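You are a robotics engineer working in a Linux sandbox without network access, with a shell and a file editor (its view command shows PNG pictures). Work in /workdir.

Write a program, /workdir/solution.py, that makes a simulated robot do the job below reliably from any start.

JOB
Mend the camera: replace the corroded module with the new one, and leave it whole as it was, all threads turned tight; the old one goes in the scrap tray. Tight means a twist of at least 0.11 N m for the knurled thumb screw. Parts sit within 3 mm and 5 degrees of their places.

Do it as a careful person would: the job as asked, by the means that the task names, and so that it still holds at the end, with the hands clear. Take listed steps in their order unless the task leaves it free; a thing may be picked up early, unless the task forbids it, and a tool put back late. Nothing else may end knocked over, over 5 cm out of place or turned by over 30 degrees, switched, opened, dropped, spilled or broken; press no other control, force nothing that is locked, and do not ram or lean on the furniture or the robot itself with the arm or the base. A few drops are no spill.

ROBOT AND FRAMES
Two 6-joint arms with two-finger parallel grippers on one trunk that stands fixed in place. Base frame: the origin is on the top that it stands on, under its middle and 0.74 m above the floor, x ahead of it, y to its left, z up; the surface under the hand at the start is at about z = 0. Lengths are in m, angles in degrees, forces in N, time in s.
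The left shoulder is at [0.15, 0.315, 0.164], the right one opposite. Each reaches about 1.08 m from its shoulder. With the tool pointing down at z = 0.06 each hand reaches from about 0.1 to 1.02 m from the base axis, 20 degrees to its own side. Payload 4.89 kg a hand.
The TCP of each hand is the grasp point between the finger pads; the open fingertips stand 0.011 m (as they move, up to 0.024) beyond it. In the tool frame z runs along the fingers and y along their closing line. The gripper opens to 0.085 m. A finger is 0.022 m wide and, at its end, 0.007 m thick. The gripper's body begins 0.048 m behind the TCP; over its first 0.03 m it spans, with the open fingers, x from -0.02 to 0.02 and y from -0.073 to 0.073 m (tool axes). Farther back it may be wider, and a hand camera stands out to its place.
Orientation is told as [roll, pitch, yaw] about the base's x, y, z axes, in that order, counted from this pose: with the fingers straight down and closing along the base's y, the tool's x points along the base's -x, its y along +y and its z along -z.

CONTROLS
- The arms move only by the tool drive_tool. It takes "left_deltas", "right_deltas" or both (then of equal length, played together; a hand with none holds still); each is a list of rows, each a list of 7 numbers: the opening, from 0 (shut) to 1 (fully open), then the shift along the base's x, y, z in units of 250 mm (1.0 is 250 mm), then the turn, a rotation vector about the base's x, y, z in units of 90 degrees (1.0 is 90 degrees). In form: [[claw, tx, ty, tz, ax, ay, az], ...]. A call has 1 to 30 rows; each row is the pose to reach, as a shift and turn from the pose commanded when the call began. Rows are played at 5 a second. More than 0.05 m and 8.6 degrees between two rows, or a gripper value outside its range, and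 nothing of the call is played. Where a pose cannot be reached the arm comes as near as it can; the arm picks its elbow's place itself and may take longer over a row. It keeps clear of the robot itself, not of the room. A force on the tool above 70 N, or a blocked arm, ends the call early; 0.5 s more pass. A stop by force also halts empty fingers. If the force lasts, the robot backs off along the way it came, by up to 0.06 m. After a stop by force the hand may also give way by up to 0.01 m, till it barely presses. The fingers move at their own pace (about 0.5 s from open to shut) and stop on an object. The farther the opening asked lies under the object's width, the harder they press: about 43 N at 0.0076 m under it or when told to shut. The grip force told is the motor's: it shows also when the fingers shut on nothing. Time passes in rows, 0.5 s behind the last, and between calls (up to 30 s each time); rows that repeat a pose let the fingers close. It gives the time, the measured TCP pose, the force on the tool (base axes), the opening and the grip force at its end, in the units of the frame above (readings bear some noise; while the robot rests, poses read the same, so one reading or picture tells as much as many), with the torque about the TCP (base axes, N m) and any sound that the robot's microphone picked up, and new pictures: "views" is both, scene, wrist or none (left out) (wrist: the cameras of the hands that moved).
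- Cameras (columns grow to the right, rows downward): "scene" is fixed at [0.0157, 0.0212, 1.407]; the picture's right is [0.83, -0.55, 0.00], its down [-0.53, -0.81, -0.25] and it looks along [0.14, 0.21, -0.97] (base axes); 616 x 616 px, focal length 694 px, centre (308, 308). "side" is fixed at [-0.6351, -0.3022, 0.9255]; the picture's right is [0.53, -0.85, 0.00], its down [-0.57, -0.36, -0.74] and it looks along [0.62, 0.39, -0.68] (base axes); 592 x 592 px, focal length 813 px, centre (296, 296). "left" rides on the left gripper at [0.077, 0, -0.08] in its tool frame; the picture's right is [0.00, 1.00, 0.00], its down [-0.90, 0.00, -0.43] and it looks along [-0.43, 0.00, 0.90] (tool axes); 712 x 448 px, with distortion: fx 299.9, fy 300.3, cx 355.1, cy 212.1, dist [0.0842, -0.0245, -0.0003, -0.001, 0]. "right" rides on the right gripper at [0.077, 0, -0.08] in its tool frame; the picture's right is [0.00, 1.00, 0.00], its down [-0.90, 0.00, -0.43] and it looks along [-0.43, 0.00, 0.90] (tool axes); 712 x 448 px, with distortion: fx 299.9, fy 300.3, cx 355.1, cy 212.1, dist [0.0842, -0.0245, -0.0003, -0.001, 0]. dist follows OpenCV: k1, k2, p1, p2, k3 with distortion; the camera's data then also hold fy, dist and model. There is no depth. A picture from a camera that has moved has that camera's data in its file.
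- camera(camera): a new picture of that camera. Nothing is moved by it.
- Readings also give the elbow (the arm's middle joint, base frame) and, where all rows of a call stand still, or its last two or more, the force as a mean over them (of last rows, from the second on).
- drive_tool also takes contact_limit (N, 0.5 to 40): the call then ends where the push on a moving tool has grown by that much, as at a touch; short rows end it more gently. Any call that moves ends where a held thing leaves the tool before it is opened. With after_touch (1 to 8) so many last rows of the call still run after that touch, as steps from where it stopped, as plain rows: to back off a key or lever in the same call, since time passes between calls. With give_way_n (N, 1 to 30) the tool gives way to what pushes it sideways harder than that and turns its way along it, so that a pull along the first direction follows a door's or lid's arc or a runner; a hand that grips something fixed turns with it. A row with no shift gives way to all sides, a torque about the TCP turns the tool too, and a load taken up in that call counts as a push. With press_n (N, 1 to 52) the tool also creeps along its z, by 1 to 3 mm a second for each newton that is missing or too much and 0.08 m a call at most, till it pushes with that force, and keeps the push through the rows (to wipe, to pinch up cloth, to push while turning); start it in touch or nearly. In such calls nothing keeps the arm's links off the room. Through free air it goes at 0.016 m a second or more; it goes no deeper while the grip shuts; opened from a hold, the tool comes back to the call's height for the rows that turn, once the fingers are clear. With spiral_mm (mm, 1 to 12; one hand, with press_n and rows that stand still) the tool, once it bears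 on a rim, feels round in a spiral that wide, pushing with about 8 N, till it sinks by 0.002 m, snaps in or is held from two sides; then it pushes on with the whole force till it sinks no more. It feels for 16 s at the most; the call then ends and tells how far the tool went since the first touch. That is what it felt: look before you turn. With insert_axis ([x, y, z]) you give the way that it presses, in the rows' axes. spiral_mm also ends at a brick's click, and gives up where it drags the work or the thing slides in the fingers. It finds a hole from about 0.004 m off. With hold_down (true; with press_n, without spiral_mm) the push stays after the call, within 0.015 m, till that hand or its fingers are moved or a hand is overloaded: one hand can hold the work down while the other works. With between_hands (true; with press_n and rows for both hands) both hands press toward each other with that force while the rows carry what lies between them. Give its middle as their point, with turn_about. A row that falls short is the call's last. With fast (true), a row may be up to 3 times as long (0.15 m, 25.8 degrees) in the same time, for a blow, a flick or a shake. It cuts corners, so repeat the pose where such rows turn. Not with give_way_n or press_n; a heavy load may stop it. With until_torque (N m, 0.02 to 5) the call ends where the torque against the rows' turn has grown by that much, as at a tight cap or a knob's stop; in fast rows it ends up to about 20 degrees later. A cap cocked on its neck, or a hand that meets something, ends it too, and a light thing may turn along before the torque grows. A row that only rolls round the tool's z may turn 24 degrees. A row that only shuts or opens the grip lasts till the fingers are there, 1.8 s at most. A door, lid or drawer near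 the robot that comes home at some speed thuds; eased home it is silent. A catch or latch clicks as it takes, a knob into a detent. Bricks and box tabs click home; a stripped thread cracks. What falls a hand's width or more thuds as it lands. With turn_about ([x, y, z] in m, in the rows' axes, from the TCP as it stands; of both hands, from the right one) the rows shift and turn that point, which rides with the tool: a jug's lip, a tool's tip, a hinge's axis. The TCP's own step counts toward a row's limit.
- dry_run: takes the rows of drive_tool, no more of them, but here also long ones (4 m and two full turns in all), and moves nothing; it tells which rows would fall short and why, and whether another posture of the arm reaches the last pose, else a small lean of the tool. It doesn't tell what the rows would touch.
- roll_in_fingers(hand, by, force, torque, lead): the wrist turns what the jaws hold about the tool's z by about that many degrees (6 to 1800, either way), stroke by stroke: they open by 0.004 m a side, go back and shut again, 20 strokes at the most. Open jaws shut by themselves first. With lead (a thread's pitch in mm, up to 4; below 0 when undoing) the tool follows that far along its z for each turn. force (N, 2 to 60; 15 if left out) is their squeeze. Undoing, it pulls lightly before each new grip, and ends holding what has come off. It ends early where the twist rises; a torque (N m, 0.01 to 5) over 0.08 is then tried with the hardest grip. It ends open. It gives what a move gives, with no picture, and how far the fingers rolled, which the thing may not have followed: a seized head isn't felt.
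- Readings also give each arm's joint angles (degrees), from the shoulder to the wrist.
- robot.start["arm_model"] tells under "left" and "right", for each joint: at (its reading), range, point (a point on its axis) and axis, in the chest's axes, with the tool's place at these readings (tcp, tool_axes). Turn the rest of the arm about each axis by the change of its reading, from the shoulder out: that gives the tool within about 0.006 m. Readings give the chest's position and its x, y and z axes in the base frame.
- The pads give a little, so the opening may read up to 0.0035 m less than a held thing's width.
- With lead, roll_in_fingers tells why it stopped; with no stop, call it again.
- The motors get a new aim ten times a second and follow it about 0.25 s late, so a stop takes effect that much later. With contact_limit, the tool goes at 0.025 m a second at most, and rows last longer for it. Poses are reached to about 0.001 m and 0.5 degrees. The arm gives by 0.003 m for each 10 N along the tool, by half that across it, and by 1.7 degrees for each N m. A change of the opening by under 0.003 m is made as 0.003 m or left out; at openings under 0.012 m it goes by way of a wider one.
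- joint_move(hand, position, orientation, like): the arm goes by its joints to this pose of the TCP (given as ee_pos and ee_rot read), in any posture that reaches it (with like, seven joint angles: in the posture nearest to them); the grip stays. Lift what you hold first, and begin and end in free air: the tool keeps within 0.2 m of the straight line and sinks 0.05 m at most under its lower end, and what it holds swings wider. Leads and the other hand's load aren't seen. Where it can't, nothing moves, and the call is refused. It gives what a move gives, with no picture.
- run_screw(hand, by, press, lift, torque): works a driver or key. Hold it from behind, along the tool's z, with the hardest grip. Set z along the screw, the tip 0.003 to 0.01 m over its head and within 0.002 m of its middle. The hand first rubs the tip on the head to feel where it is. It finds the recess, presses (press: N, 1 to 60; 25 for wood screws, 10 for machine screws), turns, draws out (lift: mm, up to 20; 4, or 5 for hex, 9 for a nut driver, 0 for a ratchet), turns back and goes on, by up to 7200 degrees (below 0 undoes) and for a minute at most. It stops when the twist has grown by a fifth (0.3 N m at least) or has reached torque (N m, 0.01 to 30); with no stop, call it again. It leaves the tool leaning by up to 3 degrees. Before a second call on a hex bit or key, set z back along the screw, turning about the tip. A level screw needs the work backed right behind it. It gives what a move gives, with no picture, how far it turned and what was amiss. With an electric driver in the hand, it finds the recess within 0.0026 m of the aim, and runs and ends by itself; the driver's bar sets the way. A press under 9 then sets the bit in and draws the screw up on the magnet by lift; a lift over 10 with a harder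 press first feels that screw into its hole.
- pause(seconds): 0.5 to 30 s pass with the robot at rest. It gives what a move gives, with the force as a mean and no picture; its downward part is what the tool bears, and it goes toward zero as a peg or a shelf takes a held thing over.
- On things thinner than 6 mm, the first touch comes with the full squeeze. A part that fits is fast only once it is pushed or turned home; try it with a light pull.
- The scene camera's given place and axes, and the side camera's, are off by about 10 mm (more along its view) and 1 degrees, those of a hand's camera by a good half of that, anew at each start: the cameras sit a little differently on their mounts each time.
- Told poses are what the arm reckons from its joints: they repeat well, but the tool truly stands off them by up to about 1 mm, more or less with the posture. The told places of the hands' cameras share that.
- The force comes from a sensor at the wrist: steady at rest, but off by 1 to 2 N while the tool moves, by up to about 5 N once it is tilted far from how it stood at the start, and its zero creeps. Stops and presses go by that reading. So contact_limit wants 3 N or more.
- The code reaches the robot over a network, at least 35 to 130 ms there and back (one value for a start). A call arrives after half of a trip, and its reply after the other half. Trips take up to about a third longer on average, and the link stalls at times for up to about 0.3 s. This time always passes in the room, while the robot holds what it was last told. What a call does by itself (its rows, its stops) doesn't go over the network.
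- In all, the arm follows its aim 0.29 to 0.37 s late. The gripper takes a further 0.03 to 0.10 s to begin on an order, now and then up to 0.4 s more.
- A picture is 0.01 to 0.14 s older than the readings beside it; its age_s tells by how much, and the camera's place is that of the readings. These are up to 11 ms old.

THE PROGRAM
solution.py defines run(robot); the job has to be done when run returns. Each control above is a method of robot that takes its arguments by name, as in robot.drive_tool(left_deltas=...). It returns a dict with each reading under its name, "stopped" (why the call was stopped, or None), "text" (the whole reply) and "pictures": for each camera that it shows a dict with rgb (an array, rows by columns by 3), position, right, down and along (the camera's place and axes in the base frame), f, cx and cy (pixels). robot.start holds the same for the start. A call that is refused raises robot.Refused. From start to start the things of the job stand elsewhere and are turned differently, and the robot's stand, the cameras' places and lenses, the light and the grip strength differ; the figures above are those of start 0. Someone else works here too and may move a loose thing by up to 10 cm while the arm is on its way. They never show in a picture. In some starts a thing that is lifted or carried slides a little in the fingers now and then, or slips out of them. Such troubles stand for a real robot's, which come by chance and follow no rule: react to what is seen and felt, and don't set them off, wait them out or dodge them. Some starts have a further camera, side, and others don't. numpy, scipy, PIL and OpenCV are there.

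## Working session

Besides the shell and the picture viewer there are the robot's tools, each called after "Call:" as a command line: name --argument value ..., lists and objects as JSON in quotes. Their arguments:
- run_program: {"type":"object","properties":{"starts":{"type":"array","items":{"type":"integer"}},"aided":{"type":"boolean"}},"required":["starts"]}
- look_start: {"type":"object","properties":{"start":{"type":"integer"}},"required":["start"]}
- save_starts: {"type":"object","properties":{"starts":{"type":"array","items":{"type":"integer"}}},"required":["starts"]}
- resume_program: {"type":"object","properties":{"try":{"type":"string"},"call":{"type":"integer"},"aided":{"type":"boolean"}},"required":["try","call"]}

Start 0 reads:
t: 0.0
left_ee_pos: [0.4737, 0.5997, 0.3185]
left_ee_rot: [0.0, 0.0, 0.1]
left_force: [0.2, -0.1, -0.1]
left_torque: [0.0, 0.03, 0.0]
left_gripper_width: 0.0853
left_gripper_force: 0.1
left_joint angles: [-40.7, -8.2, 0.0, 101.7, 93.6, 90.0, -40.7]
left_elbow: [0.0191, 0.3751, 0.5849]
right_ee_pos: [0.3869, 0.0355, 0.3435]
right_ee_rot: [0.0, 0.0, 0.0]
right_force: [0.1, 0.2, -0.1]
right_torque: [-0.03, 0.02, -0.01]
right_gripper_width: 0.0853
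right_gripper_force: 0.1
right_joint angles: [40.5, 7.1, 0.0, 83.0, 90.1, 90.0, 40.5]
right_elbow: [0.0951, -0.381, 0.586]
chest position: [-0.0, -0.0001, 0.1638]
chest axes: [[1.0, 0.0004, 0.0], [-0.0004, 1.0, 0.0], [0.0, 0.0, 1.0]]
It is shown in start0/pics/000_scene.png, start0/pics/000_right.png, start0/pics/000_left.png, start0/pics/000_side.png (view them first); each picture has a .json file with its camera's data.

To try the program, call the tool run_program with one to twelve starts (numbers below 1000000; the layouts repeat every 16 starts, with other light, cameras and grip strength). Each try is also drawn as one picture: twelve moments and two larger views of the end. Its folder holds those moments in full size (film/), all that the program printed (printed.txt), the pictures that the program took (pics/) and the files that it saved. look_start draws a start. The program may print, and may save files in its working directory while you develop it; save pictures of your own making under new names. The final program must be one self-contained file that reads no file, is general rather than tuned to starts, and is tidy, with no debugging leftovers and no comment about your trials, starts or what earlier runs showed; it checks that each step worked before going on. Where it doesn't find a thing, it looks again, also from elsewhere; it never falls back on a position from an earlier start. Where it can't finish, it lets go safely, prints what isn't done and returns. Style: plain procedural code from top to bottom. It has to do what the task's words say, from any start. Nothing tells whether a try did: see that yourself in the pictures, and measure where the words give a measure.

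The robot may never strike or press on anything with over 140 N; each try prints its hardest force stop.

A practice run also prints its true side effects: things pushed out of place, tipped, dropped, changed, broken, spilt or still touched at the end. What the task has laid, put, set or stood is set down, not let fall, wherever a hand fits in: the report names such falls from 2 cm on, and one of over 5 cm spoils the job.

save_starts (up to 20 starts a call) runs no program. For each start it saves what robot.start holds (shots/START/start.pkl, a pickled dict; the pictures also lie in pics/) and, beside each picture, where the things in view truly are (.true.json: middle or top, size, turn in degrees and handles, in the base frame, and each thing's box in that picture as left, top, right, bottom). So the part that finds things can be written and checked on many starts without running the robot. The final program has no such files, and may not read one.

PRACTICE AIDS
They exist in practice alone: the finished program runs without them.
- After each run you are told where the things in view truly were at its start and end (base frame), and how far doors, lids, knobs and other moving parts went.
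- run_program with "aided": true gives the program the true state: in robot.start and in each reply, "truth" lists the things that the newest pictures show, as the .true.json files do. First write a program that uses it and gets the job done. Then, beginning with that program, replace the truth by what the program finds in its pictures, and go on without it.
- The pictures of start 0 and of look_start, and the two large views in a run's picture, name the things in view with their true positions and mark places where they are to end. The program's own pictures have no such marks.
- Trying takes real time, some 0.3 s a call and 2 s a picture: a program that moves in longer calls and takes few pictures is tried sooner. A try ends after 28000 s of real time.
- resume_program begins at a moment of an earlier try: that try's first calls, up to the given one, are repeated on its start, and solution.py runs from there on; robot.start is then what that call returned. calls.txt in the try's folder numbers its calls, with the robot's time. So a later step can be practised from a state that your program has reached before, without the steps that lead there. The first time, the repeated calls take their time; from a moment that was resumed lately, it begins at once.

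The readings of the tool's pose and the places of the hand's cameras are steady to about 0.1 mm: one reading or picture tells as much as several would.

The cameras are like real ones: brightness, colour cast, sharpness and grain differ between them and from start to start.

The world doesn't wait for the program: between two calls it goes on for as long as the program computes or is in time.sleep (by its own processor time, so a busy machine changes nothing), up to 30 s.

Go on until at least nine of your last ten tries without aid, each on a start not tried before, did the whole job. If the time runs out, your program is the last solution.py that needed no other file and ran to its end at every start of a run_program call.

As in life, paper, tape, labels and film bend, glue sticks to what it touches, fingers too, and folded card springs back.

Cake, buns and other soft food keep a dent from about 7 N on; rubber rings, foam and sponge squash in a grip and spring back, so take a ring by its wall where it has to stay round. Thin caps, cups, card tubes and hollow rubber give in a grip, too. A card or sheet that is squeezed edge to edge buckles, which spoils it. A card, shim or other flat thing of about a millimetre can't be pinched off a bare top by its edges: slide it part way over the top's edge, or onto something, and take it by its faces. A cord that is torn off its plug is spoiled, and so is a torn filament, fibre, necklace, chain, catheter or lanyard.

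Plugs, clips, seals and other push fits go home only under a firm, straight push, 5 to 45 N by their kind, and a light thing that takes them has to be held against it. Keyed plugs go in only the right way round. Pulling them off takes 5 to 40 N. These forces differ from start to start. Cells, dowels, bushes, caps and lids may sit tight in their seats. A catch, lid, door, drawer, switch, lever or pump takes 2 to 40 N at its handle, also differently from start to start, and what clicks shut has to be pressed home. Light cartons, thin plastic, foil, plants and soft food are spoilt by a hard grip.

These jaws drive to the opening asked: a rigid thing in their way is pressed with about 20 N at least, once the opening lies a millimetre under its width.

```bash
cd /workdir; ls -laR . | head -50; cat start0/pics/*.json; nproc; free -g; python3 -V; python3 -c "import cv2, scipy, numpy; print(cv2.__version__, scipy.__version__, numpy.__version__)"
```

```text
.:
total 16
drwxr-xr-x  4 agent agent 4096 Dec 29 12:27 .
drwxr-xr-x 22 root  root  4096 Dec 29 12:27 ..
drwxr-xr-x  2 agent agent 4096 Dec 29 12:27 pics
drwxr-xr-x  3 agent agent 4096 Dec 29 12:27 start0

./pics:
total 8
drwxr-xr-x 2 agent agent 4096 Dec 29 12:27 .
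drwxr-xr-x 4 agent agent 4096 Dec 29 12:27 ..

./start0:
total 12
drwxr-xr-x 3 agent agent 4096 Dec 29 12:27 .
drwxr-xr-x 4 agent agent 4096 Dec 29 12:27 ..
drwxr-xr-x 2 agent agent 4096 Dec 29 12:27 pics

./start0/pics:
total 1744
drwxr-xr-x 2 agent agent   4096 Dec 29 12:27 .
drwxr-xr-x 3 agent agent   4096 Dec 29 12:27 ..
-rw-r--r-- 1 agent agent    276 Jan  1  1970 000_left.json
-rw-r--r-- 1 agent agent 340660 Jan  1  1970 000_left.png
-rw-r--r-- 1 agent agent    274 Jan  1  1970 000_right.json
-rw-r--r-- 1 agent agent 410686 Jan  1  1970 000_right.png
-rw-r--r-- 1 agent agent    196 Jan  1  1970 000_scene.json
-rw-r--r-- 1 agent agent 505063 Jan  1  1970 000_scene.png
-rw-r--r-- 1 agent agent    199 Jan  1  1970 000_side.json
-rw-r--r-- 1 agent agent 491839 Jan  1  1970 000_side.png
{"position": [0.3968, 0.6006, 0.3989], "right": [-0.0011, 1.0, -0.0007], "down": [0.9032, 0.0013, 0.4292], "along": [0.4292, -0.0002, -0.9032], "f": 299.9, "cx": 355.1, "cy": 212.1, "fy": 300.3, "dist": [0.0842, -0.0245, -0.0003, -0.001, 0], "model": "radial", "age_s": 0.083}{"position": [0.3106, 0.035, 0.4233], "right": [-0.0006, 1.0, -0.0008], "down": [0.9031, 0.0009, 0.4294], "along": [0.4294, -0.0005, -0.9031], "f": 299.9, "cx": 355.1, "cy": 212.1, "fy": 300.3, "dist": [0.0842, -0.0245, -0.0003, -0.001, 0], "model": "radial", "age_s": 0.07}{"position": [0.0157, 0.0212, 1.407], "right": [0.835, -0.5502, 0.0], "down": [-0.5332, -0.8093, -0.2464], "along": [0.1356, 0.2058, -0.9692], "f": 694.5, "cx": 308.0, "cy": 308.0, "age_s": 0.081}{"position": [-0.6351, -0.3022, 0.9255], "right": [0.5311, -0.8473, 0.0], "down": [-0.5732, -0.3593, -0.7364], "along": [0.624, 0.3911, -0.6765], "f": 813.3, "cx": 296.0, "cy": 296.0, "age_s": 0.096}2
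               total        used        free      shared  buff/cache   available
Mem:               3           0           3           0           0           3
Swap:              0           0           0
Python 3.13.15
4.12.0 1.16.1 2.3.5
```

View /workdir/start0/pics/000_scene.png

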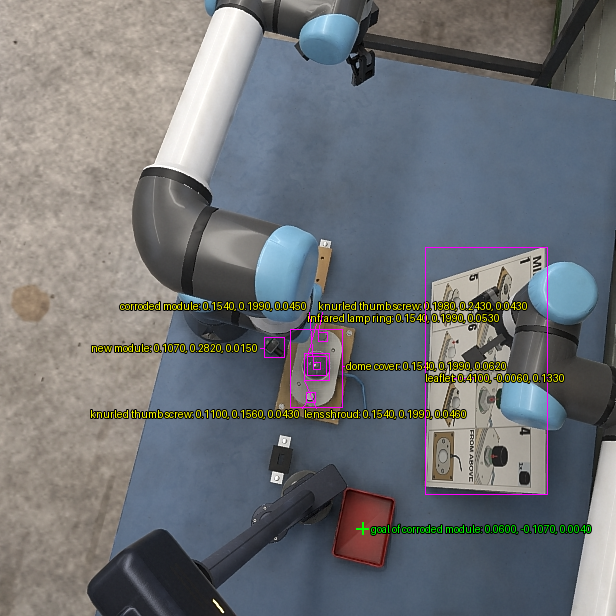

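View /workdir/start0/pics/000_right.png

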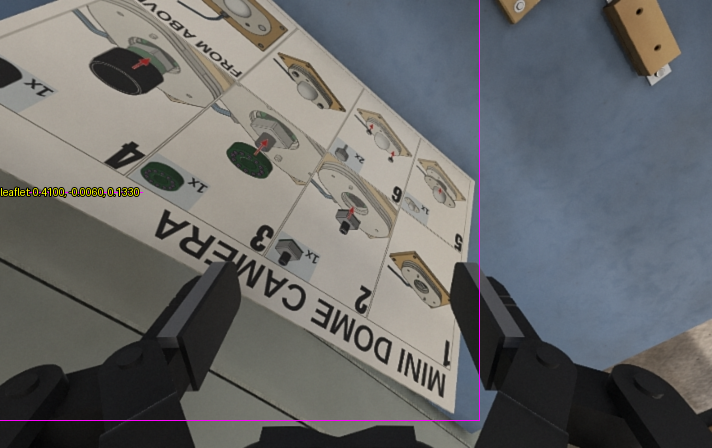

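View /workdir/start0/pics/000_left.png

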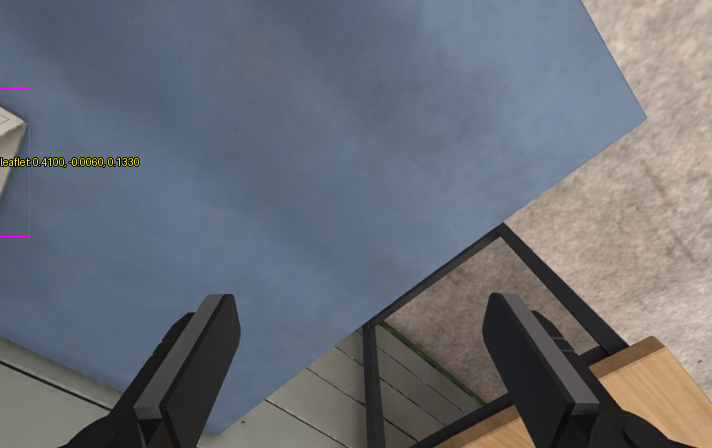

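View /workdir/start0/pics/000_side.png

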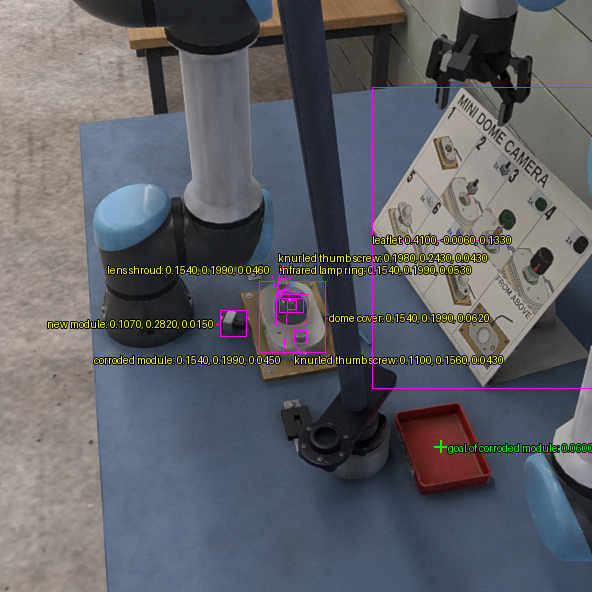

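Call:
save_starts --starts '[0,1,2,3,4,5,6,7,8,9,10,11,12,13,14,15]'

```text
shots/0: start.pkl, pics/000_scene.true.json, pics/000_right.true.json, pics/000_left.true.json, pics/000_side.true.json
shots/1: start.pkl, pics/000_scene.true.json, pics/000_right.true.json, pics/000_left.true.json, pics/000_side.true.json
shots/2: start.pkl, pics/000_scene.true.json, pics/000_right.true.json, pics/000_left.true.json, pics/000_side.true.json
shots/3: start.pkl, pics/000_scene.true.json, pics/000_right.true.json, pics/000_left.true.json, pics/000_side.true.json
shots/4: start.pkl, pics/000_scene.true.json, pics/000_right.true.json, pics/000_left.true.json, pics/000_side.true.json
shots/5: start.pkl, pics/000_scene.true.json, pics/000_right.true.json, pics/000_left.true.json, pics/000_side.true.json
shots/6: start.pkl, pics/000_scene.true.json, pics/000_right.true.json, pics/000_left.true.json, pics/000_side.true.json
shots/7: start.pkl, pics/000_scene.true.json, pics/000_right.true.json, pics/000_left.true.json, pics/000_side.true.json
shots/8: start.pkl, pics/000_scene.true.json, pics/000_right.true.json, pics/000_left.true.json, pics/000_side.true.json
shots/9: start.pkl, pics/000_scene.true.json, pics/000_right.true.json, pics/000_left.true.json, pics/000_side.true.json
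shots/10: start.pkl, pics/000_scene.true.json, pics/000_right.true.json, pics/000_left.true.json, pics/000_side.true.json
shots/11: start.pkl, pics/000_scene.true.json, pics/000_right.true.json, pics/000_left.true.json, pics/000_side.true.json
shots/12: start.pkl, pics/000_scene.true.json, pics/000_right.true.json, pics/000_left.true.json, pics/000_side.true.json
shots/13: start.pkl, pics/000_scene.true.json, pics/000_right.true.json, pics/000_left.true.json, pics/000_side.true.json
shots/14: start.pkl, pics/000_scene.true.json, pics/000_right.true.json, pics/000_left.true.json, pics/000_side.true.json
shots/15: start.pkl, pics/000_scene.true.json, pics/000_right.true.json, pics/000_left.true.json, pics/000_side.true.json
```

```bash
cd /workdir; ls -R shots/0; cat shots/0/pics/000_scene.true.json; echo; python3 -c "
import pickle
d=pickle.load(open('shots/0/start.pkl','rb'))
for k,v in d.items():
    if k=='pictures':
        for c,p in v.items(): print(c,{a:(b.shape if hasattr(b,'shape') and a=='rgb' else b) for a,b in p.items()})
    else: print(k,':',v)
"
```

```text
shots/0:
pics
start.pkl

shots/0/pics:
000_left.json
000_left.png
000_left.true.json
000_right.json
000_right.png
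000_right.true.json
000_scene.json
000_scene.png
000_scene.true.json
000_side.json
000_side.png
000_side.true.json
{"time_s": 0.0, "things": [{"name": "infrared lamp ring", "centre": [0.154, 0.199, 0.053], "size": [0.038, 0.038, 0.01], "yaw": -135.0, "tilt": 0, "foot_top_z": [0.048, 0.058], "box": [307, 356, 326, 375]}, {"name": "lens shroud", "centre": [0.154, 0.199, 0.046], "size": [0.05, 0.05, 0.036], "yaw": -135.0, "tilt": 0, "foot_top_z": [0.028, 0.064], "box": [304, 353, 329, 380]}, {"name": "dome cover", "centre": [0.154, 0.199, 0.062], "size": [0.156, 0.09, 0.055], "yaw": -135.0, "tilt": 0, "foot_top_z": [0.034, 0.089], "box": [290, 329, 342, 407]}, {"name": "new module", "centre": [0.107, 0.282, 0.015], "size": [0.03, 0.03, 0.042], "yaw": -72.0, "tilt": 90, "foot_top_z": [0.0, 0.03], "box": [264, 337, 284, 357]}, {"name": "knurled thumb screw", "centre": [0.198, 0.243, 0.043], "size": [0.016, 0.016, 0.029], "yaw": -135.0, "tilt": 0, "foot_top_z": [0.028, 0.057], "box": [318, 332, 327, 341]}, {"name": "knurled thumb screw", "centre": [0.11, 0.156, 0.043], "size": [0.016, 0.016, 0.029], "yaw": -135.0, "tilt": 0, "foot_top_z": [0.028, 0.057], "box": [306, 392, 315, 402]}, {"name": "corroded module", "centre": [0.154, 0.199, 0.045], "size": [0.03, 0.03, 0.042], "yaw": -135.0, "tilt": 0, "foot_top_z": [0.024, 0.066], "box": [313, 362, 320, 369]}, {"name": "scrap", "top": [0.06, -0.107, 0.004], "size": [0.124, 0.094], "yaw": -136.0}, {"name": "leaflet", "centre": [0.41, -0.006, 0.133], "size": [0.42, 0.193, 0.265], "yaw": -128.0, "tilt": 0, "foot_top_z": [0.0, 0.265], "box": [425, 247, 547, 494]}]}
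stopped : None
text : t: 0.0
left_ee_pos: [0.4737, 0.5997, 0.3185]
left_ee_rot: [0.0, 0.0, 0.1]
left_force: [0.2, -0.1, -0.1]
left_torque: [0.0, 0.03, 0.0]
left_gripper_width: 0.0853
left_gripper_force: 0.1
left_joint angles: [-40.7, -8.2, 0.0, 101.7, 93.6, 90.0, -40.7]
left_elbow: [0.0191, 0.3751, 0.5849]
right_ee_pos: [0.3869, 0.0355, 0.3435]
right_ee_rot: [0.0, 0.0, 0.0]
right_force: [0.1, 0.2, -0.1]
right_torque: [-0.03, 0.02, -0.01]
right_gripper_width: 0.0853
right_gripper_force: 0.1
right_joint angles: [40.5, 7.1, 0.0, 83.0, 90.1, 90.0, 40.5]
right_elbow: [0.0951, -0.381, 0.586]
chest position: [-0.0, -0.0001, 0.1638]
chest axes: [[1.0, 0.0004, 0.0], [-0.0004, 1.0, 0.0], [0.0, 0.0, 1.0]]
t : 0.0
left_ee_pos : [0.4737, 0.5997, 0.3185]
left_ee_rot : [0.0, 0.0, 0.1]
left_force : [0.2, -0.1, -0.1]
left_torque : [0.0, 0.03, 0.0]
left_gripper_width : 0.0853
left_gripper_force : 0.1
left_joint angles : [-40.7, -8.2, 0.0, 101.7, 93.6, 90.0, -40.7]
left_elbow : [0.0191, 0.3751, 0.5849]
right_ee_pos : [0.3869, 0.0355, 0.3435]
right_ee_rot : [0.0, 0.0, 0.0]
right_force : [0.1, 0.2, -0.1]
right_torque : [-0.03, 0.02, -0.01]
right_gripper_width : 0.0853
right_gripper_force : 0.1
right_joint angles : [40.5, 7.1, 0.0, 83.0, 90.1, 90.0, 40.5]
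right_elbow : [0.0951, -0.381, 0.586]
chest position : [-0.0, -0.0001, 0.1638]
chest axes : [[1.0, 0.0004, 0.0], [-0.0004, 1.0, 0.0], [0.0, 0.0, 1.0]]
scene {'position': array([0.0157, 0.0212, 1.407 ]), 'right': array([ 0.835 , -0.5502,  0.    ]), 'down': array([-0.5332, -0.8093, -0.2464]), 'along': array([ 0.1356,  0.2058, -0.9692]), 'f': 694.5, 'cx': 308.0, 'cy': 308.0, 'age_s': 0.081, 'rgb': (616, 616, 3)}
right {'position': array([0.3106, 0.035 , 0.4233]), 'right': array([-6.e-04,  1.e+00, -8.e-04]), 'down': array([9.031e-01, 9.000e-04, 4.294e-01]), 'along': array([ 4.294e-01, -5.000e-04, -9.031e-01]), 'f': 299.9, 'cx': 355.1, 'cy': 212.1, 'fy': 300.3, 'dist': array([ 0.0842, -0.0245, -0.0003, -0.001 ,  0.    ]), 'model': 'radial', 'age_s': 0.07, 'rgb': (448, 712, 3)}
left {'position': array([0.3968, 0.6006, 0.3989]), 'right': array([-1.1e-03,  1.0e+00, -7.0e-04]), 'down': array([0.9032, 0.0013, 0.4292]), 'along': array([ 4.292e-01, -2.000e-04, -9.032e-01]), 'f': 299.9, 'cx': 355.1, 'cy': 212.1, 'fy': 300.3, 'dist': array([ 0.0842, -0.0245, -0.0003, -0.001 ,  0.    ]), 'model': 'radial', 'age_s': 0.083, 'rgb': (448, 712, 3)}
side {'position': array([-0.6351, -0.3022,  0.9255]), 'right': array([ 0.5311, -0.8473,  0.    ]), 'down': array([-0.5732, -0.3593, -0.7364]), 'along': array([ 0.624 ,  0.3911, -0.6765]), 'f': 813.3, 'cx': 296.0, 'cy': 296.0, 'age_s': 0.096, 'rgb': (592, 592, 3)}
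arm_model : {'left': {'at': [-40.72, -8.19, 0.01, 101.73, 93.58, 90.01, -40.66], 'range': [[-170.0, 170.0], [-95.0, 112.0], [0.0, 0.0], [2.0, 164.0], [-66.0, 273.0], [-170.0, 170.0], [-175.0, 175.0]], 'point': [[0.06, 0.42, 0.0], [0.15, 0.3154, 0.0], [0.15, 0.3154, 0.0], [0.0187, 0.3752, 0.4207], [0.3152, 0.6304, 0.3965], [0.398, 0.5342, 0.3965], [0.4739, 0.5994, 0.2966]], 'axis': [[0.0, 0.0, -1.0], [-0.6523, 0.7579, 0.0], [0.0, 0.0, 0.0], [-0.6523, 0.7579, 0.0], [0.6523, -0.7579, 0.0], [0.7579, 0.6523, 0.0008], [-0.0005, -0.0007, 1.0]], 'slides': [False, False, False, False, False, False, False], 'tcp': [0.474, 0.5995, 0.1546], 'tool_axes': [[-1.0, -0.0009, -0.0005], [-0.0009, 1.0, 0.0007], [0.0005, 0.0007, -1.0]]}, 'right': {'at': [40.5, 7.05, 0.0, 82.98, 90.06, 90.0, 40.47], 'range': [[-170.0, 170.0], [-95.0, 112.0], [0.0, 0.0], [2.0, 164.0], [-66.0, 273.0], [-170.0, 170.0], [-175.0, 175.0]], 'point': [[0.06, -0.42, 0.0], [-0.0296, -0.3151, 0.0], [-0.0296, -0.3151, 0.0], [0.0951, -0.3808, 0.4218], [0.3932, -0.1262, 0.4216], [0.3107, -0.0297, 0.4216], [0.3868, 0.0353, 0.3217]], 'axis': [[0.0, 0.0, 1.0], [-0.6494, 0.7604, 0.0], [0.0, 0.0, 0.0], [-0.6494, 0.7604, 0.0], [0.6494, -0.7604, 0.0], [-0.7604, -0.6494, -0.0005], [0.0004, 0.0004, -1.0]], 'slides': [False, False, False, False, False, False, False], 'tcp': [0.3869, 0.0354, 0.1796], 'tool_axes': [[-1.0, -0.0004, -0.0004], [-0.0004, 1.0, 0.0004], [0.0004, 0.0004, -1.0]]}}
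```

```bash
cd /workdir; python3 -c "
import json,pickle,numpy as np,cv2
from PIL import Image
ims=[]
for s in range(16):
    d=pickle.load(open(f'shots/{s}/start.pkl','rb'))
    print('---',s, list(d['pictures']), 'L',d['left_ee_pos'],d['left_ee_rot'],'R',d['right_ee_pos'],d['right_ee_rot'], 'scene',d['pictures']['scene']['position'],d['pictures']['scene']['f'], d['pictures']['scene']['rgb'].shape)
    print('   base', d['arm_model']['left']['point'][0], d['arm_model']['right']['point'][0], d['chest position'])
    T={}
    for c in d['pictures']:
        for t in json.load(open(f'shots/{s}/pics/000_{c}.true.json'))['things']:
            T[(t['name'],tuple(t.get('centre',t.get('top'))))]=t
    for t in T.values(): print('   ',t['name'],t.get('centre',t.get('top')),t['size'],t['yaw'],t.get('tilt'),t.get('foot_top_z'))
    ims.append(cv2.resize(d['pictures']['scene']['rgb'],(616,616)))
for k in range(4):
    Image.fromarray(np.vstack([np.hstack(ims[4*k:4*k+2]),np.hstack(ims[4*k+2:4*k+4])])).save(f'/tmp/m{k}.png')
"
```

```text
--- 0 ['scene', 'right', 'left', 'side'] L [0.4737, 0.5997, 0.3185] [0.0, 0.0, 0.1] R [0.3869, 0.0355, 0.3435] [0.0, 0.0, 0.0] scene [0.0157 0.0212 1.407 ] 694.5 (616, 616, 3)
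   base [0.06, 0.42, 0.0] [0.06, -0.42, 0.0] [-0.0, -0.0001, 0.1638]
    infrared lamp ring [0.154, 0.199, 0.053] [0.038, 0.038, 0.01] -135.0 0 [0.048, 0.058]
    lens shroud [0.154, 0.199, 0.046] [0.05, 0.05, 0.036] -135.0 0 [0.028, 0.064]
    dome cover [0.154, 0.199, 0.062] [0.156, 0.09, 0.055] -135.0 0 [0.034, 0.089]
    new module [0.107, 0.282, 0.015] [0.03, 0.03, 0.042] -72.0 90 [0.0, 0.03]
    knurled thumb screw [0.198, 0.243, 0.043] [0.016, 0.016, 0.029] -135.0 0 [0.028, 0.057]
    knurled thumb screw [0.11, 0.156, 0.043] [0.016, 0.016, 0.029] -135.0 0 [0.028, 0.057]
    corroded module [0.154, 0.199, 0.045] [0.03, 0.03, 0.042] -135.0 0 [0.024, 0.066]
    scrap [0.06, -0.107, 0.004] [0.124, 0.094] -136.0 None None
    leaflet [0.41, -0.006, 0.133] [0.42, 0.193, 0.265] -128.0 0 [0.0, 0.265]
--- 1 ['scene', 'right', 'left', 'side'] L [0.3856, -0.0466, 0.3328] [-0.1, 0.0, 0.0] R [0.3086, -0.7809, 0.3519] [0.0, 0.0, 0.0] scene [ 0.4137 -0.1604  1.0175] 802.5 (616, 616, 3)
   base [0.06, 0.42, 0.0] [0.06, -0.42, 0.0] [-0.0, 0.0, 0.1641]
    infrared lamp ring [0.225, -0.27, 0.053] [0.038, 0.038, 0.01] -45.0 0 [0.048, 0.058]
    lens shroud [0.225, -0.27, 0.046] [0.05, 0.05, 0.036] -45.0 0 [0.028, 0.064]
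    dome cover [0.225, -0.27, 0.062] [0.156, 0.09, 0.055] -45.0 0 [0.034, 0.089]
    new module [0.35, -0.369, 0.015] [0.03, 0.03, 0.042] 146.0 90 [0.0, 0.03]
    knurled thumb screw [0.181, -0.226, 0.043] [0.016, 0.016, 0.029] -45.0 0 [0.028, 0.057]
    knurled thumb screw [0.269, -0.314, 0.043] [0.016, 0.016, 0.029] -45.0 0 [0.028, 0.057]
    corroded module [0.225, -0.27, 0.045] [0.03, 0.03, 0.042] -45.0 0 [0.024, 0.066]
    scrap [0.53, -0.409, 0.004] [0.124, 0.094] -83.0 None None
    leaflet [0.457, -0.058, 0.133] [0.42, 0.193, 0.265] -44.0 0 [0.0, 0.265]
--- 2 ['scene', 'right', 'left', 'side'] L [0.4826, 0.5802, 0.2948] [0.0, 0.0, 0.0] R [0.513, -0.2819, 0.2944] [0.0, 0.0, 0.0] scene [-0.1015  0.0185  0.8241] 230.5 (616, 616, 3)
   base [0.06, 0.42, 0.0] [0.06, -0.42, 0.0] [0.0001, 0.0001, 0.1639]
    infrared lamp ring [0.118, 0.2, 0.053] [0.038, 0.038, 0.01] -90.0 0 [0.048, 0.058]
    lens shroud [0.118, 0.2, 0.046] [0.05, 0.05, 0.036] -90.0 0 [0.028, 0.064]
    dome cover [0.118, 0.2, 0.062] [0.156, 0.09, 0.055] -90.0 0 [0.034, 0.089]
    new module [-0.049, 0.156, 0.015] [0.03, 0.03, 0.042] -163.0 90 [0.0, 0.03]
    knurled thumb screw [0.118, 0.262, 0.043] [0.016, 0.016, 0.029] -90.0 0 [0.028, 0.057]
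    knurled thumb screw [0.118, 0.138, 0.043] [0.016, 0.016, 0.029] -90.0 0 [0.028, 0.057]
    corroded module [0.118, 0.2, 0.045] [0.03, 0.03, 0.042] -90.0 0 [0.024, 0.066]
    scrap [0.221, -0.018, 0.004] [0.124, 0.094] -16.0 None None
    leaflet [0.353, 0.314, 0.133] [0.42, 0.193, 0.265] -70.0 0 [0.0, 0.265]
--- 3 ['scene', 'right', 'left', 'side'] L [0.3863, -0.0423, 0.3217] [-0.1, 0.0, 0.0] R [0.5257, -0.5719, 0.3463] [0.0, 0.0, 0.0] scene [ 0.4795 -0.4127  1.0025] 659.4 (616, 616, 3)
   base [0.06, 0.42, 0.0] [0.06, -0.42, 0.0] [-0.0001, 0.0001, 0.1641]
    infrared lamp ring [0.225, -0.27, 0.053] [0.038, 0.038, 0.01] -45.0 0 [0.048, 0.058]
    lens shroud [0.225, -0.27, 0.046] [0.05, 0.05, 0.036] -45.0 0 [0.028, 0.064]
    dome cover [0.225, -0.27, 0.062] [0.156, 0.09, 0.055] -45.0 0 [0.034, 0.089]
    new module [0.185, -0.408, 0.015] [0.03, 0.03, 0.042] -97.0 90 [0.0, 0.03]
    knurled thumb screw [0.181, -0.226, 0.043] [0.016, 0.016, 0.029] -45.0 0 [0.028, 0.057]
    knurled thumb screw [0.269, -0.314, 0.043] [0.016, 0.016, 0.029] -45.0 0 [0.028, 0.057]
    corroded module [0.225, -0.27, 0.045] [0.03, 0.03, 0.042] -45.0 0 [0.024, 0.066]
    scrap [0.517, -0.373, 0.004] [0.124, 0.094] -78.0 None None
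    leaflet [0.327, -0.007, 0.133] [0.42, 0.193, 0.265] -49.0 0 [0.0, 0.265]
    scrap tray [0.517, -0.373, 0.013] [0.13, 0.1, 0.025] -78.0 0 [0.0, 0.025]
--- 4 ['scene', 'right', 'left', 'side'] L [0.3852, -0.053, 0.3618] [0.0, 0.0, 0.0] R [0.4239, -0.4489, 0.3134] [0.0, 0.0, 0.0] scene [ 0.2686 -0.0581  0.9436] 645.5 (616, 616, 3)
   base [0.06, 0.42, 0.0] [0.06, -0.42, 0.0] [-0.0001, 0.0, 0.164]
    infrared lamp ring [0.225, -0.27, 0.053] [0.038, 0.038, 0.01] -45.0 0 [0.048, 0.058]
    lens shroud [0.225, -0.27, 0.046] [0.05, 0.05, 0.036] -45.0 0 [0.028, 0.064]
    dome cover [0.225, -0.27, 0.062] [0.156, 0.09, 0.055] -45.0 0 [0.034, 0.089]
    new module [0.356, -0.221, 0.015] [0.03, 0.03, 0.042] 115.0 90 [0.0, 0.03]
    knurled thumb screw [0.181, -0.226, 0.043] [0.016, 0.016, 0.029] -45.0 0 [0.028, 0.057]
    knurled thumb screw [0.269, -0.314, 0.043] [0.016, 0.016, 0.029] -45.0 0 [0.028, 0.057]
    corroded module [0.225, -0.27, 0.045] [0.03, 0.03, 0.042] -45.0 0 [0.024, 0.066]
    scrap [0.463, -0.394, 0.004] [0.124, 0.094] -26.0 None None
    leaflet [0.469, -0.037, 0.133] [0.42, 0.193, 0.265] -50.0 0 [0.0, 0.265]
    scrap tray [0.463, -0.394, 0.013] [0.13, 0.1, 0.025] -26.0 0 [0.0, 0.025]
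--- 5 ['scene', 'right', 'left', 'side'] L [0.3879, -0.0089, 0.2734] [0.0, 0.0, 0.0] R [0.3663, -0.4752, 0.2775] [0.0, 0.0, 0.0] scene [ 0.2664 -0.2993  0.9733] 505.8 (616, 616, 3)
   base [0.06, 0.42, 0.0] [0.06, -0.42, 0.0] [-0.0, -0.0001, 0.1641]
    infrared lamp ring [0.26, -0.305, 0.053] [0.038, 0.038, 0.01] -45.0 0 [0.048, 0.058]
    lens shroud [0.26, -0.305, 0.046] [0.05, 0.05, 0.036] -45.0 0 [0.028, 0.064]
    dome cover [0.26, -0.305, 0.062] [0.156, 0.09, 0.055] -45.0 0 [0.034, 0.089]
    new module [0.151, -0.5, 0.015] [0.03, 0.03, 0.042] -62.0 90 [0.0, 0.03]
    knurled thumb screw [0.216, -0.262, 0.043] [0.016, 0.016, 0.029] -45.0 0 [0.028, 0.057]
    knurled thumb screw [0.304, -0.349, 0.043] [0.016, 0.016, 0.029] -45.0 0 [0.028, 0.057]
    corroded module [0.26, -0.305, 0.045] [0.03, 0.03, 0.042] -45.0 0 [0.024, 0.066]
    scrap [0.506, -0.405, 0.004] [0.124, 0.094] -111.0 None None
    leaflet [0.468, -0.042, 0.133] [0.42, 0.193, 0.265] -44.0 0 [0.0, 0.265]
    scrap tray [0.506, -0.405, 0.013] [0.13, 0.1, 0.025] -111.0 0 [0.0, 0.025]
--- 6 ['scene', 'right', 'left', 'side'] L [0.4748, -0.0146, 0.297] [0.0, 0.0, 0.0] R [0.3128, -0.7857, 0.3412] [0.0, 0.0, 0.0] scene [ 0.3776 -0.3268  1.1148] 649.0 (616, 616, 3)
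   base [0.06, 0.42, 0.0] [0.06, -0.42, 0.0] [0.0001, 0.0001, 0.1642]
    infrared lamp ring [0.26, -0.306, 0.053] [0.038, 0.038, 0.01] -45.0 0 [0.048, 0.058]
    lens shroud [0.26, -0.306, 0.046] [0.05, 0.05, 0.036] -45.0 0 [0.028, 0.064]
    dome cover [0.26, -0.306, 0.062] [0.156, 0.09, 0.055] -45.0 0 [0.034, 0.089]
    new module [0.248, -0.494, 0.015] [0.03, 0.03, 0.042] -58.0 90 [0.0, 0.03]
    knurled thumb screw [0.216, -0.262, 0.043] [0.016, 0.016, 0.029] -45.0 0 [0.028, 0.057]
    knurled thumb screw [0.304, -0.349, 0.043] [0.016, 0.016, 0.029] -45.0 0 [0.028, 0.057]
    corroded module [0.26, -0.306, 0.045] [0.03, 0.03, 0.042] -45.0 0 [0.024, 0.066]
    scrap [0.571, -0.441, 0.004] [0.124, 0.094] -77.0 None None
    leaflet [0.35, 0.017, 0.133] [0.42, 0.193, 0.265] -45.0 0 [0.0, 0.265]
--- 7 ['scene', 'right', 'left', 'side'] L [0.4694, -0.0684, 0.2715] [0.0, 0.0, -0.1] R [0.3109, -0.7837, 0.3294] [-0.1, -0.1, 0.0] scene [ 0.777  -0.5818  1.3032] 788.4 (616, 616, 3)
   base [0.06, 0.42, 0.0] [0.06, -0.42, 0.0] [-0.0001, -0.0001, 0.1639]
    infrared lamp ring [0.225, -0.27, 0.053] [0.038, 0.038, 0.01] -45.0 0 [0.048, 0.058]
    lens shroud [0.225, -0.27, 0.046] [0.05, 0.05, 0.036] -45.0 0 [0.028, 0.064]
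    dome cover [0.225, -0.27, 0.062] [0.156, 0.09, 0.055] -45.0 0 [0.034, 0.089]
    new module [0.175, -0.393, 0.015] [0.03, 0.03, 0.042] -48.0 90 [0.0, 0.03]
    knurled thumb screw [0.181, -0.226, 0.043] [0.016, 0.016, 0.029] -45.0 0 [0.028, 0.057]
    knurled thumb screw [0.269, -0.314, 0.043] [0.016, 0.016, 0.029] -45.0 0 [0.028, 0.057]
    corroded module [0.225, -0.27, 0.045] [0.03, 0.03, 0.042] -45.0 0 [0.024, 0.066]
    scrap [0.449, -0.314, 0.004] [0.124, 0.094] -51.0 None None
    leaflet [0.518, -0.085, 0.133] [0.42, 0.193, 0.265] -48.0 0 [0.0, 0.265]
    scrap tray [0.449, -0.314, 0.013] [0.13, 0.1, 0.025] -51.0 0 [0.0, 0.025]
--- 8 ['scene', 'right', 'left', 'side'] L [0.4653, -0.091, 0.3346] [-0.1, 0.0, 0.0] R [0.6534, -0.2816, 0.2718] [0.0, 0.0, 0.0] scene [ 0.5022 -0.2699  0.9982] 839.2 (616, 616, 3)
   base [0.06, 0.42, 0.0] [0.06, -0.42, 0.0] [0.0002, 0.0001, 0.1639]
    infrared lamp ring [0.19, -0.235, 0.053] [0.038, 0.038, 0.01] -45.0 0 [0.048, 0.058]
    lens shroud [0.19, -0.235, 0.046] [0.05, 0.05, 0.036] -45.0 0 [0.028, 0.064]
    dome cover [0.19, -0.235, 0.062] [0.156, 0.09, 0.055] -45.0 0 [0.034, 0.089]
    new module [0.162, -0.467, 0.015] [0.03, 0.03, 0.042] 56.0 90 [0.0, 0.03]
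    knurled thumb screw [0.146, -0.191, 0.043] [0.016, 0.016, 0.029] -45.0 0 [0.028, 0.057]
    knurled thumb screw [0.233, -0.279, 0.043] [0.016, 0.016, 0.029] -45.0 0 [0.028, 0.057]
    corroded module [0.19, -0.235, 0.045] [0.03, 0.03, 0.042] -45.0 0 [0.024, 0.066]
    scrap [0.464, -0.325, 0.004] [0.124, 0.094] -44.0 None None
    leaflet [0.448, 0.015, 0.133] [0.42, 0.193, 0.265] -61.0 0 [0.0, 0.265]
    scrap tray [0.464, -0.325, 0.013] [0.13, 0.1, 0.025] -44.0 0 [0.0, 0.025]
--- 9 ['scene', 'right', 'left', 'side'] L [0.4668, -0.0865, 0.3218] [0.0, 0.1, 0.1] R [0.3159, -0.7894, 0.2667] [0.0, 0.0, 0.0] scene [ 0.5294 -0.4587  1.0316] 842.6 (616, 616, 3)
   base [0.06, 0.42, 0.0] [0.06, -0.42, 0.0] [-0.0, -0.0001, 0.164]
    infrared lamp ring [0.225, -0.27, 0.053] [0.038, 0.038, 0.01] -45.0 0 [0.048, 0.058]
    lens shroud [0.225, -0.27, 0.046] [0.05, 0.05, 0.036] -45.0 0 [0.028, 0.064]
    dome cover [0.225, -0.27, 0.062] [0.156, 0.09, 0.055] -45.0 0 [0.034, 0.089]
    new module [0.331, -0.218, 0.015] [0.03, 0.03, 0.042] -75.0 90 [0.0, 0.03]
    knurled thumb screw [0.181, -0.226, 0.043] [0.016, 0.016, 0.029] -45.0 0 [0.028, 0.057]
    knurled thumb screw [0.269, -0.314, 0.043] [0.016, 0.016, 0.029] -45.0 0 [0.028, 0.057]
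    corroded module [0.225, -0.27, 0.045] [0.03, 0.03, 0.042] -45.0 0 [0.024, 0.066]
    scrap [0.462, -0.384, 0.004] [0.124, 0.094] 38.0 None None
    leaflet [0.398, -0.024, 0.133] [0.42, 0.193, 0.265] -49.0 0 [0.0, 0.265]
    scrap tray [0.462, -0.384, 0.013] [0.13, 0.1, 0.025] 38.0 0 [0.0, 0.025]
--- 10 ['scene', 'right', 'left', 'side'] L [0.3869, -0.0331, 0.3537] [-0.1, 0.0, 0.0] R [0.4715, -0.5123, 0.3597] [0.0, 0.0, 0.0] scene [ 0.3681 -0.2812  1.0028] 710.8 (616, 616, 3)
   base [0.06, 0.42, 0.0] [0.06, -0.42, 0.0] [-0.0001, -0.0, 0.164]
    infrared lamp ring [0.225, -0.27, 0.053] [0.038, 0.038, 0.01] -45.0 0 [0.048, 0.058]
    lens shroud [0.225, -0.27, 0.046] [0.05, 0.05, 0.036] -45.0 0 [0.028, 0.064]
    dome cover [0.225, -0.27, 0.062] [0.156, 0.09, 0.055] -45.0 0 [0.034, 0.089]
    new module [0.233, -0.421, 0.015] [0.03, 0.03, 0.042] 122.0 90 [0.0, 0.03]
    knurled thumb screw [0.181, -0.226, 0.043] [0.016, 0.016, 0.029] -45.0 0 [0.028, 0.057]
    knurled thumb screw [0.269, -0.314, 0.043] [0.016, 0.016, 0.029] -45.0 0 [0.028, 0.057]
    corroded module [0.225, -0.27, 0.045] [0.03, 0.03, 0.042] -45.0 0 [0.024, 0.066]
    scrap [0.445, -0.367, 0.004] [0.124, 0.094] -24.0 None None
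    leaflet [0.315, 0.007, 0.133] [0.42, 0.193, 0.265] -54.0 0 [0.0, 0.265]
    scrap tray [0.445, -0.367, 0.013] [0.13, 0.1, 0.025] -24.0 0 [0.0, 0.025]
--- 11 ['scene', 'right', 'left', 'side'] L [0.5082, 0.5865, 0.2676] [0.0, 0.0, 0.0] R [0.4719, 0.0487, 0.2902] [0.0, 0.1, 0.1] scene [0.3914 0.2356 1.0354] 529.1 (616, 616, 3)
   base [0.06, 0.42, 0.0] [0.06, -0.42, 0.0] [-0.0002, 0.0, 0.1641]
    infrared lamp ring [0.225, 0.27, 0.053] [0.038, 0.038, 0.01] -135.0 0 [0.048, 0.058]
    lens shroud [0.225, 0.27, 0.046] [0.05, 0.05, 0.036] -135.0 0 [0.028, 0.064]
    dome cover [0.225, 0.27, 0.062] [0.156, 0.09, 0.055] -135.0 0 [0.034, 0.089]
    new module [0.102, 0.094, 0.015] [0.03, 0.03, 0.042] 134.0 90 [0.0, 0.03]
    knurled thumb screw [0.269, 0.314, 0.043] [0.016, 0.016, 0.029] -135.0 0 [0.028, 0.057]
    knurled thumb screw [0.181, 0.226, 0.043] [0.016, 0.016, 0.029] -135.0 0 [0.028, 0.057]
    corroded module [0.225, 0.27, 0.045] [0.03, 0.03, 0.042] -135.0 0 [0.024, 0.066]
    scrap [0.182, -0.032, 0.004] [0.124, 0.094] -156.0 None None
    leaflet [0.524, 0.203, 0.133] [0.42, 0.193, 0.265] -118.0 0 [0.0, 0.265]
    scrap tray [0.182, -0.032, 0.013] [0.13, 0.1, 0.025] -156.0 0 [0.0, 0.025]
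--- 12 ['scene', 'right', 'left', 'side'] L [0.5228, 0.5823, 0.3208] [0.1, -0.1, 0.0] R [0.4736, 0.0341, 0.2881] [0.0, 0.0, 0.0] scene [0.44   0.4046 1.0035] 759.9 (616, 616, 3)
   base [0.06, 0.42, 0.0] [0.06, -0.42, 0.0] [0.0001, 0.0, 0.164]
    infrared lamp ring [0.225, 0.27, 0.053] [0.038, 0.038, 0.01] -135.0 0 [0.048, 0.058]
    lens shroud [0.225, 0.27, 0.046] [0.05, 0.05, 0.036] -135.0 0 [0.028, 0.064]
    dome cover [0.225, 0.27, 0.062] [0.156, 0.09, 0.055] -135.0 0 [0.034, 0.089]
    new module [0.224, 0.431, 0.015] [0.03, 0.03, 0.042] 75.0 90 [0.0, 0.03]
    knurled thumb screw [0.269, 0.314, 0.043] [0.016, 0.016, 0.029] -135.0 0 [0.028, 0.057]
    knurled thumb screw [0.181, 0.226, 0.043] [0.016, 0.016, 0.029] -135.0 0 [0.028, 0.057]
    corroded module [0.225, 0.27, 0.045] [0.03, 0.03, 0.042] -135.0 0 [0.024, 0.066]
    scrap [0.142, 0.04, 0.004] [0.124, 0.094] -36.0 None None
    leaflet [0.536, 0.087, 0.133] [0.42, 0.193, 0.265] -129.0 0 [0.0, 0.265]
    scrap tray [0.142, 0.04, 0.013] [0.13, 0.1, 0.025] -36.0 0 [0.0, 0.025]
--- 13 ['scene', 'right', 'left', 'side'] L [0.5438, 0.5936, 0.2907] [0.0, -0.1, 0.0] R [0.3877, 0.0251, 0.3329] [0.0, 0.0, 0.0] scene [ 0.2994 -0.0096  0.9613] 555.7 (616, 616, 3)
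   base [0.06, 0.42, 0.0] [0.06, -0.42, 0.0] [0.0002, 0.0001, 0.1643]
    infrared lamp ring [0.225, 0.27, 0.053] [0.038, 0.038, 0.01] -135.0 0 [0.048, 0.058]
    lens shroud [0.225, 0.27, 0.046] [0.05, 0.05, 0.036] -135.0 0 [0.028, 0.064]
    dome cover [0.225, 0.27, 0.062] [0.156, 0.09, 0.055] -135.0 0 [0.034, 0.089]
    new module [0.026, 0.268, 0.015] [0.03, 0.03, 0.042] -101.0 90 [0.0, 0.03]
    knurled thumb screw [0.269, 0.314, 0.043] [0.016, 0.016, 0.029] -135.0 0 [0.028, 0.057]
    knurled thumb screw [0.181, 0.226, 0.043] [0.016, 0.016, 0.029] -135.0 0 [0.028, 0.057]
    corroded module [0.225, 0.27, 0.045] [0.03, 0.03, 0.042] -135.0 0 [0.024, 0.066]
    scrap [0.128, 0.077, 0.004] [0.124, 0.094] -142.0 None None
    leaflet [0.439, 0.094, 0.133] [0.42, 0.193, 0.265] -127.0 0 [0.0, 0.265]
    scrap tray [0.128, 0.077, 0.013] [0.13, 0.1, 0.025] -142.0 0 [0.0, 0.025]
--- 14 ['scene', 'right', 'left', 'side'] L [0.3844, -0.0545, 0.3275] [-0.1, 0.0, -0.1] R [0.6527, -0.2824, 0.2725] [0.0, 0.0, 0.0] scene [ 0.3766 -0.3029  1.0083] 846.2 (616, 616, 3)
   base [0.06, 0.42, 0.0] [0.06, -0.42, 0.0] [-0.0001, 0.0001, 0.1641]
    infrared lamp ring [0.19, -0.235, 0.053] [0.038, 0.038, 0.01] -45.0 0 [0.048, 0.058]
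    lens shroud [0.19, -0.235, 0.046] [0.05, 0.05, 0.036] -45.0 0 [0.028, 0.064]
    dome cover [0.19, -0.235, 0.062] [0.156, 0.09, 0.055] -45.0 0 [0.034, 0.089]
    new module [0.259, -0.35, 0.017] [0.03, 0.03, 0.042] 115.0 90 [0.0, 0.033]
    knurled thumb screw [0.146, -0.191, 0.043] [0.016, 0.016, 0.029] -45.0 0 [0.028, 0.057]
    knurled thumb screw [0.233, -0.279, 0.043] [0.016, 0.016, 0.029] -45.0 0 [0.028, 0.057]
    corroded module [0.19, -0.235, 0.045] [0.03, 0.03, 0.042] -45.0 0 [0.024, 0.066]
    scrap [0.401, -0.342, 0.004] [0.124, 0.094] -44.0 None None
    leaflet [0.405, 0.018, 0.133] [0.42, 0.193, 0.265] -51.0 0 [0.0, 0.265]
    scrap tray [0.401, -0.342, 0.013] [0.13, 0.1, 0.025] -44.0 0 [0.0, 0.025]
--- 15 ['scene', 'right', 'left', 'side'] L [0.4746, -0.0153, 0.2737] [0.0, 0.0, 0.0] R [0.5121, -0.6254, 0.2905] [0.0, -0.1, -0.1] scene [ 0.1613 -0.0882  1.1365] 576.7 (616, 616, 3)
   base [0.06, 0.42, 0.0] [0.06, -0.42, 0.0] [-0.0001, -0.0001, 0.1641]
    infrared lamp ring [0.032, -0.15, 0.053] [0.038, 0.038, 0.01] 90.0 0 [0.048, 0.058]
    lens shroud [0.032, -0.15, 0.046] [0.05, 0.05, 0.036] 90.0 0 [0.028, 0.064]
    dome cover [0.032, -0.15, 0.062] [0.156, 0.09, 0.055] 90.0 0 [0.034, 0.089]
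    new module [-0.063, 0.101, 0.015] [0.03, 0.03, 0.042] 125.0 90 [0.0, 0.03]
    knurled thumb screw [0.032, -0.212, 0.043] [0.016, 0.016, 0.029] 90.0 0 [0.028, 0.057]
    knurled thumb screw [0.032, -0.088, 0.043] [0.016, 0.016, 0.029] 90.0 0 [0.028, 0.057]
    corroded module [0.032, -0.15, 0.045] [0.03, 0.03, 0.042] 90.0 0 [0.024, 0.066]
    scrap [0.206, -0.02, 0.004] [0.124, 0.094] 63.0 None None
    scrap tray [0.206, -0.02, 0.013] [0.13, 0.1, 0.025] 63.0 0 [0.0, 0.025]
```

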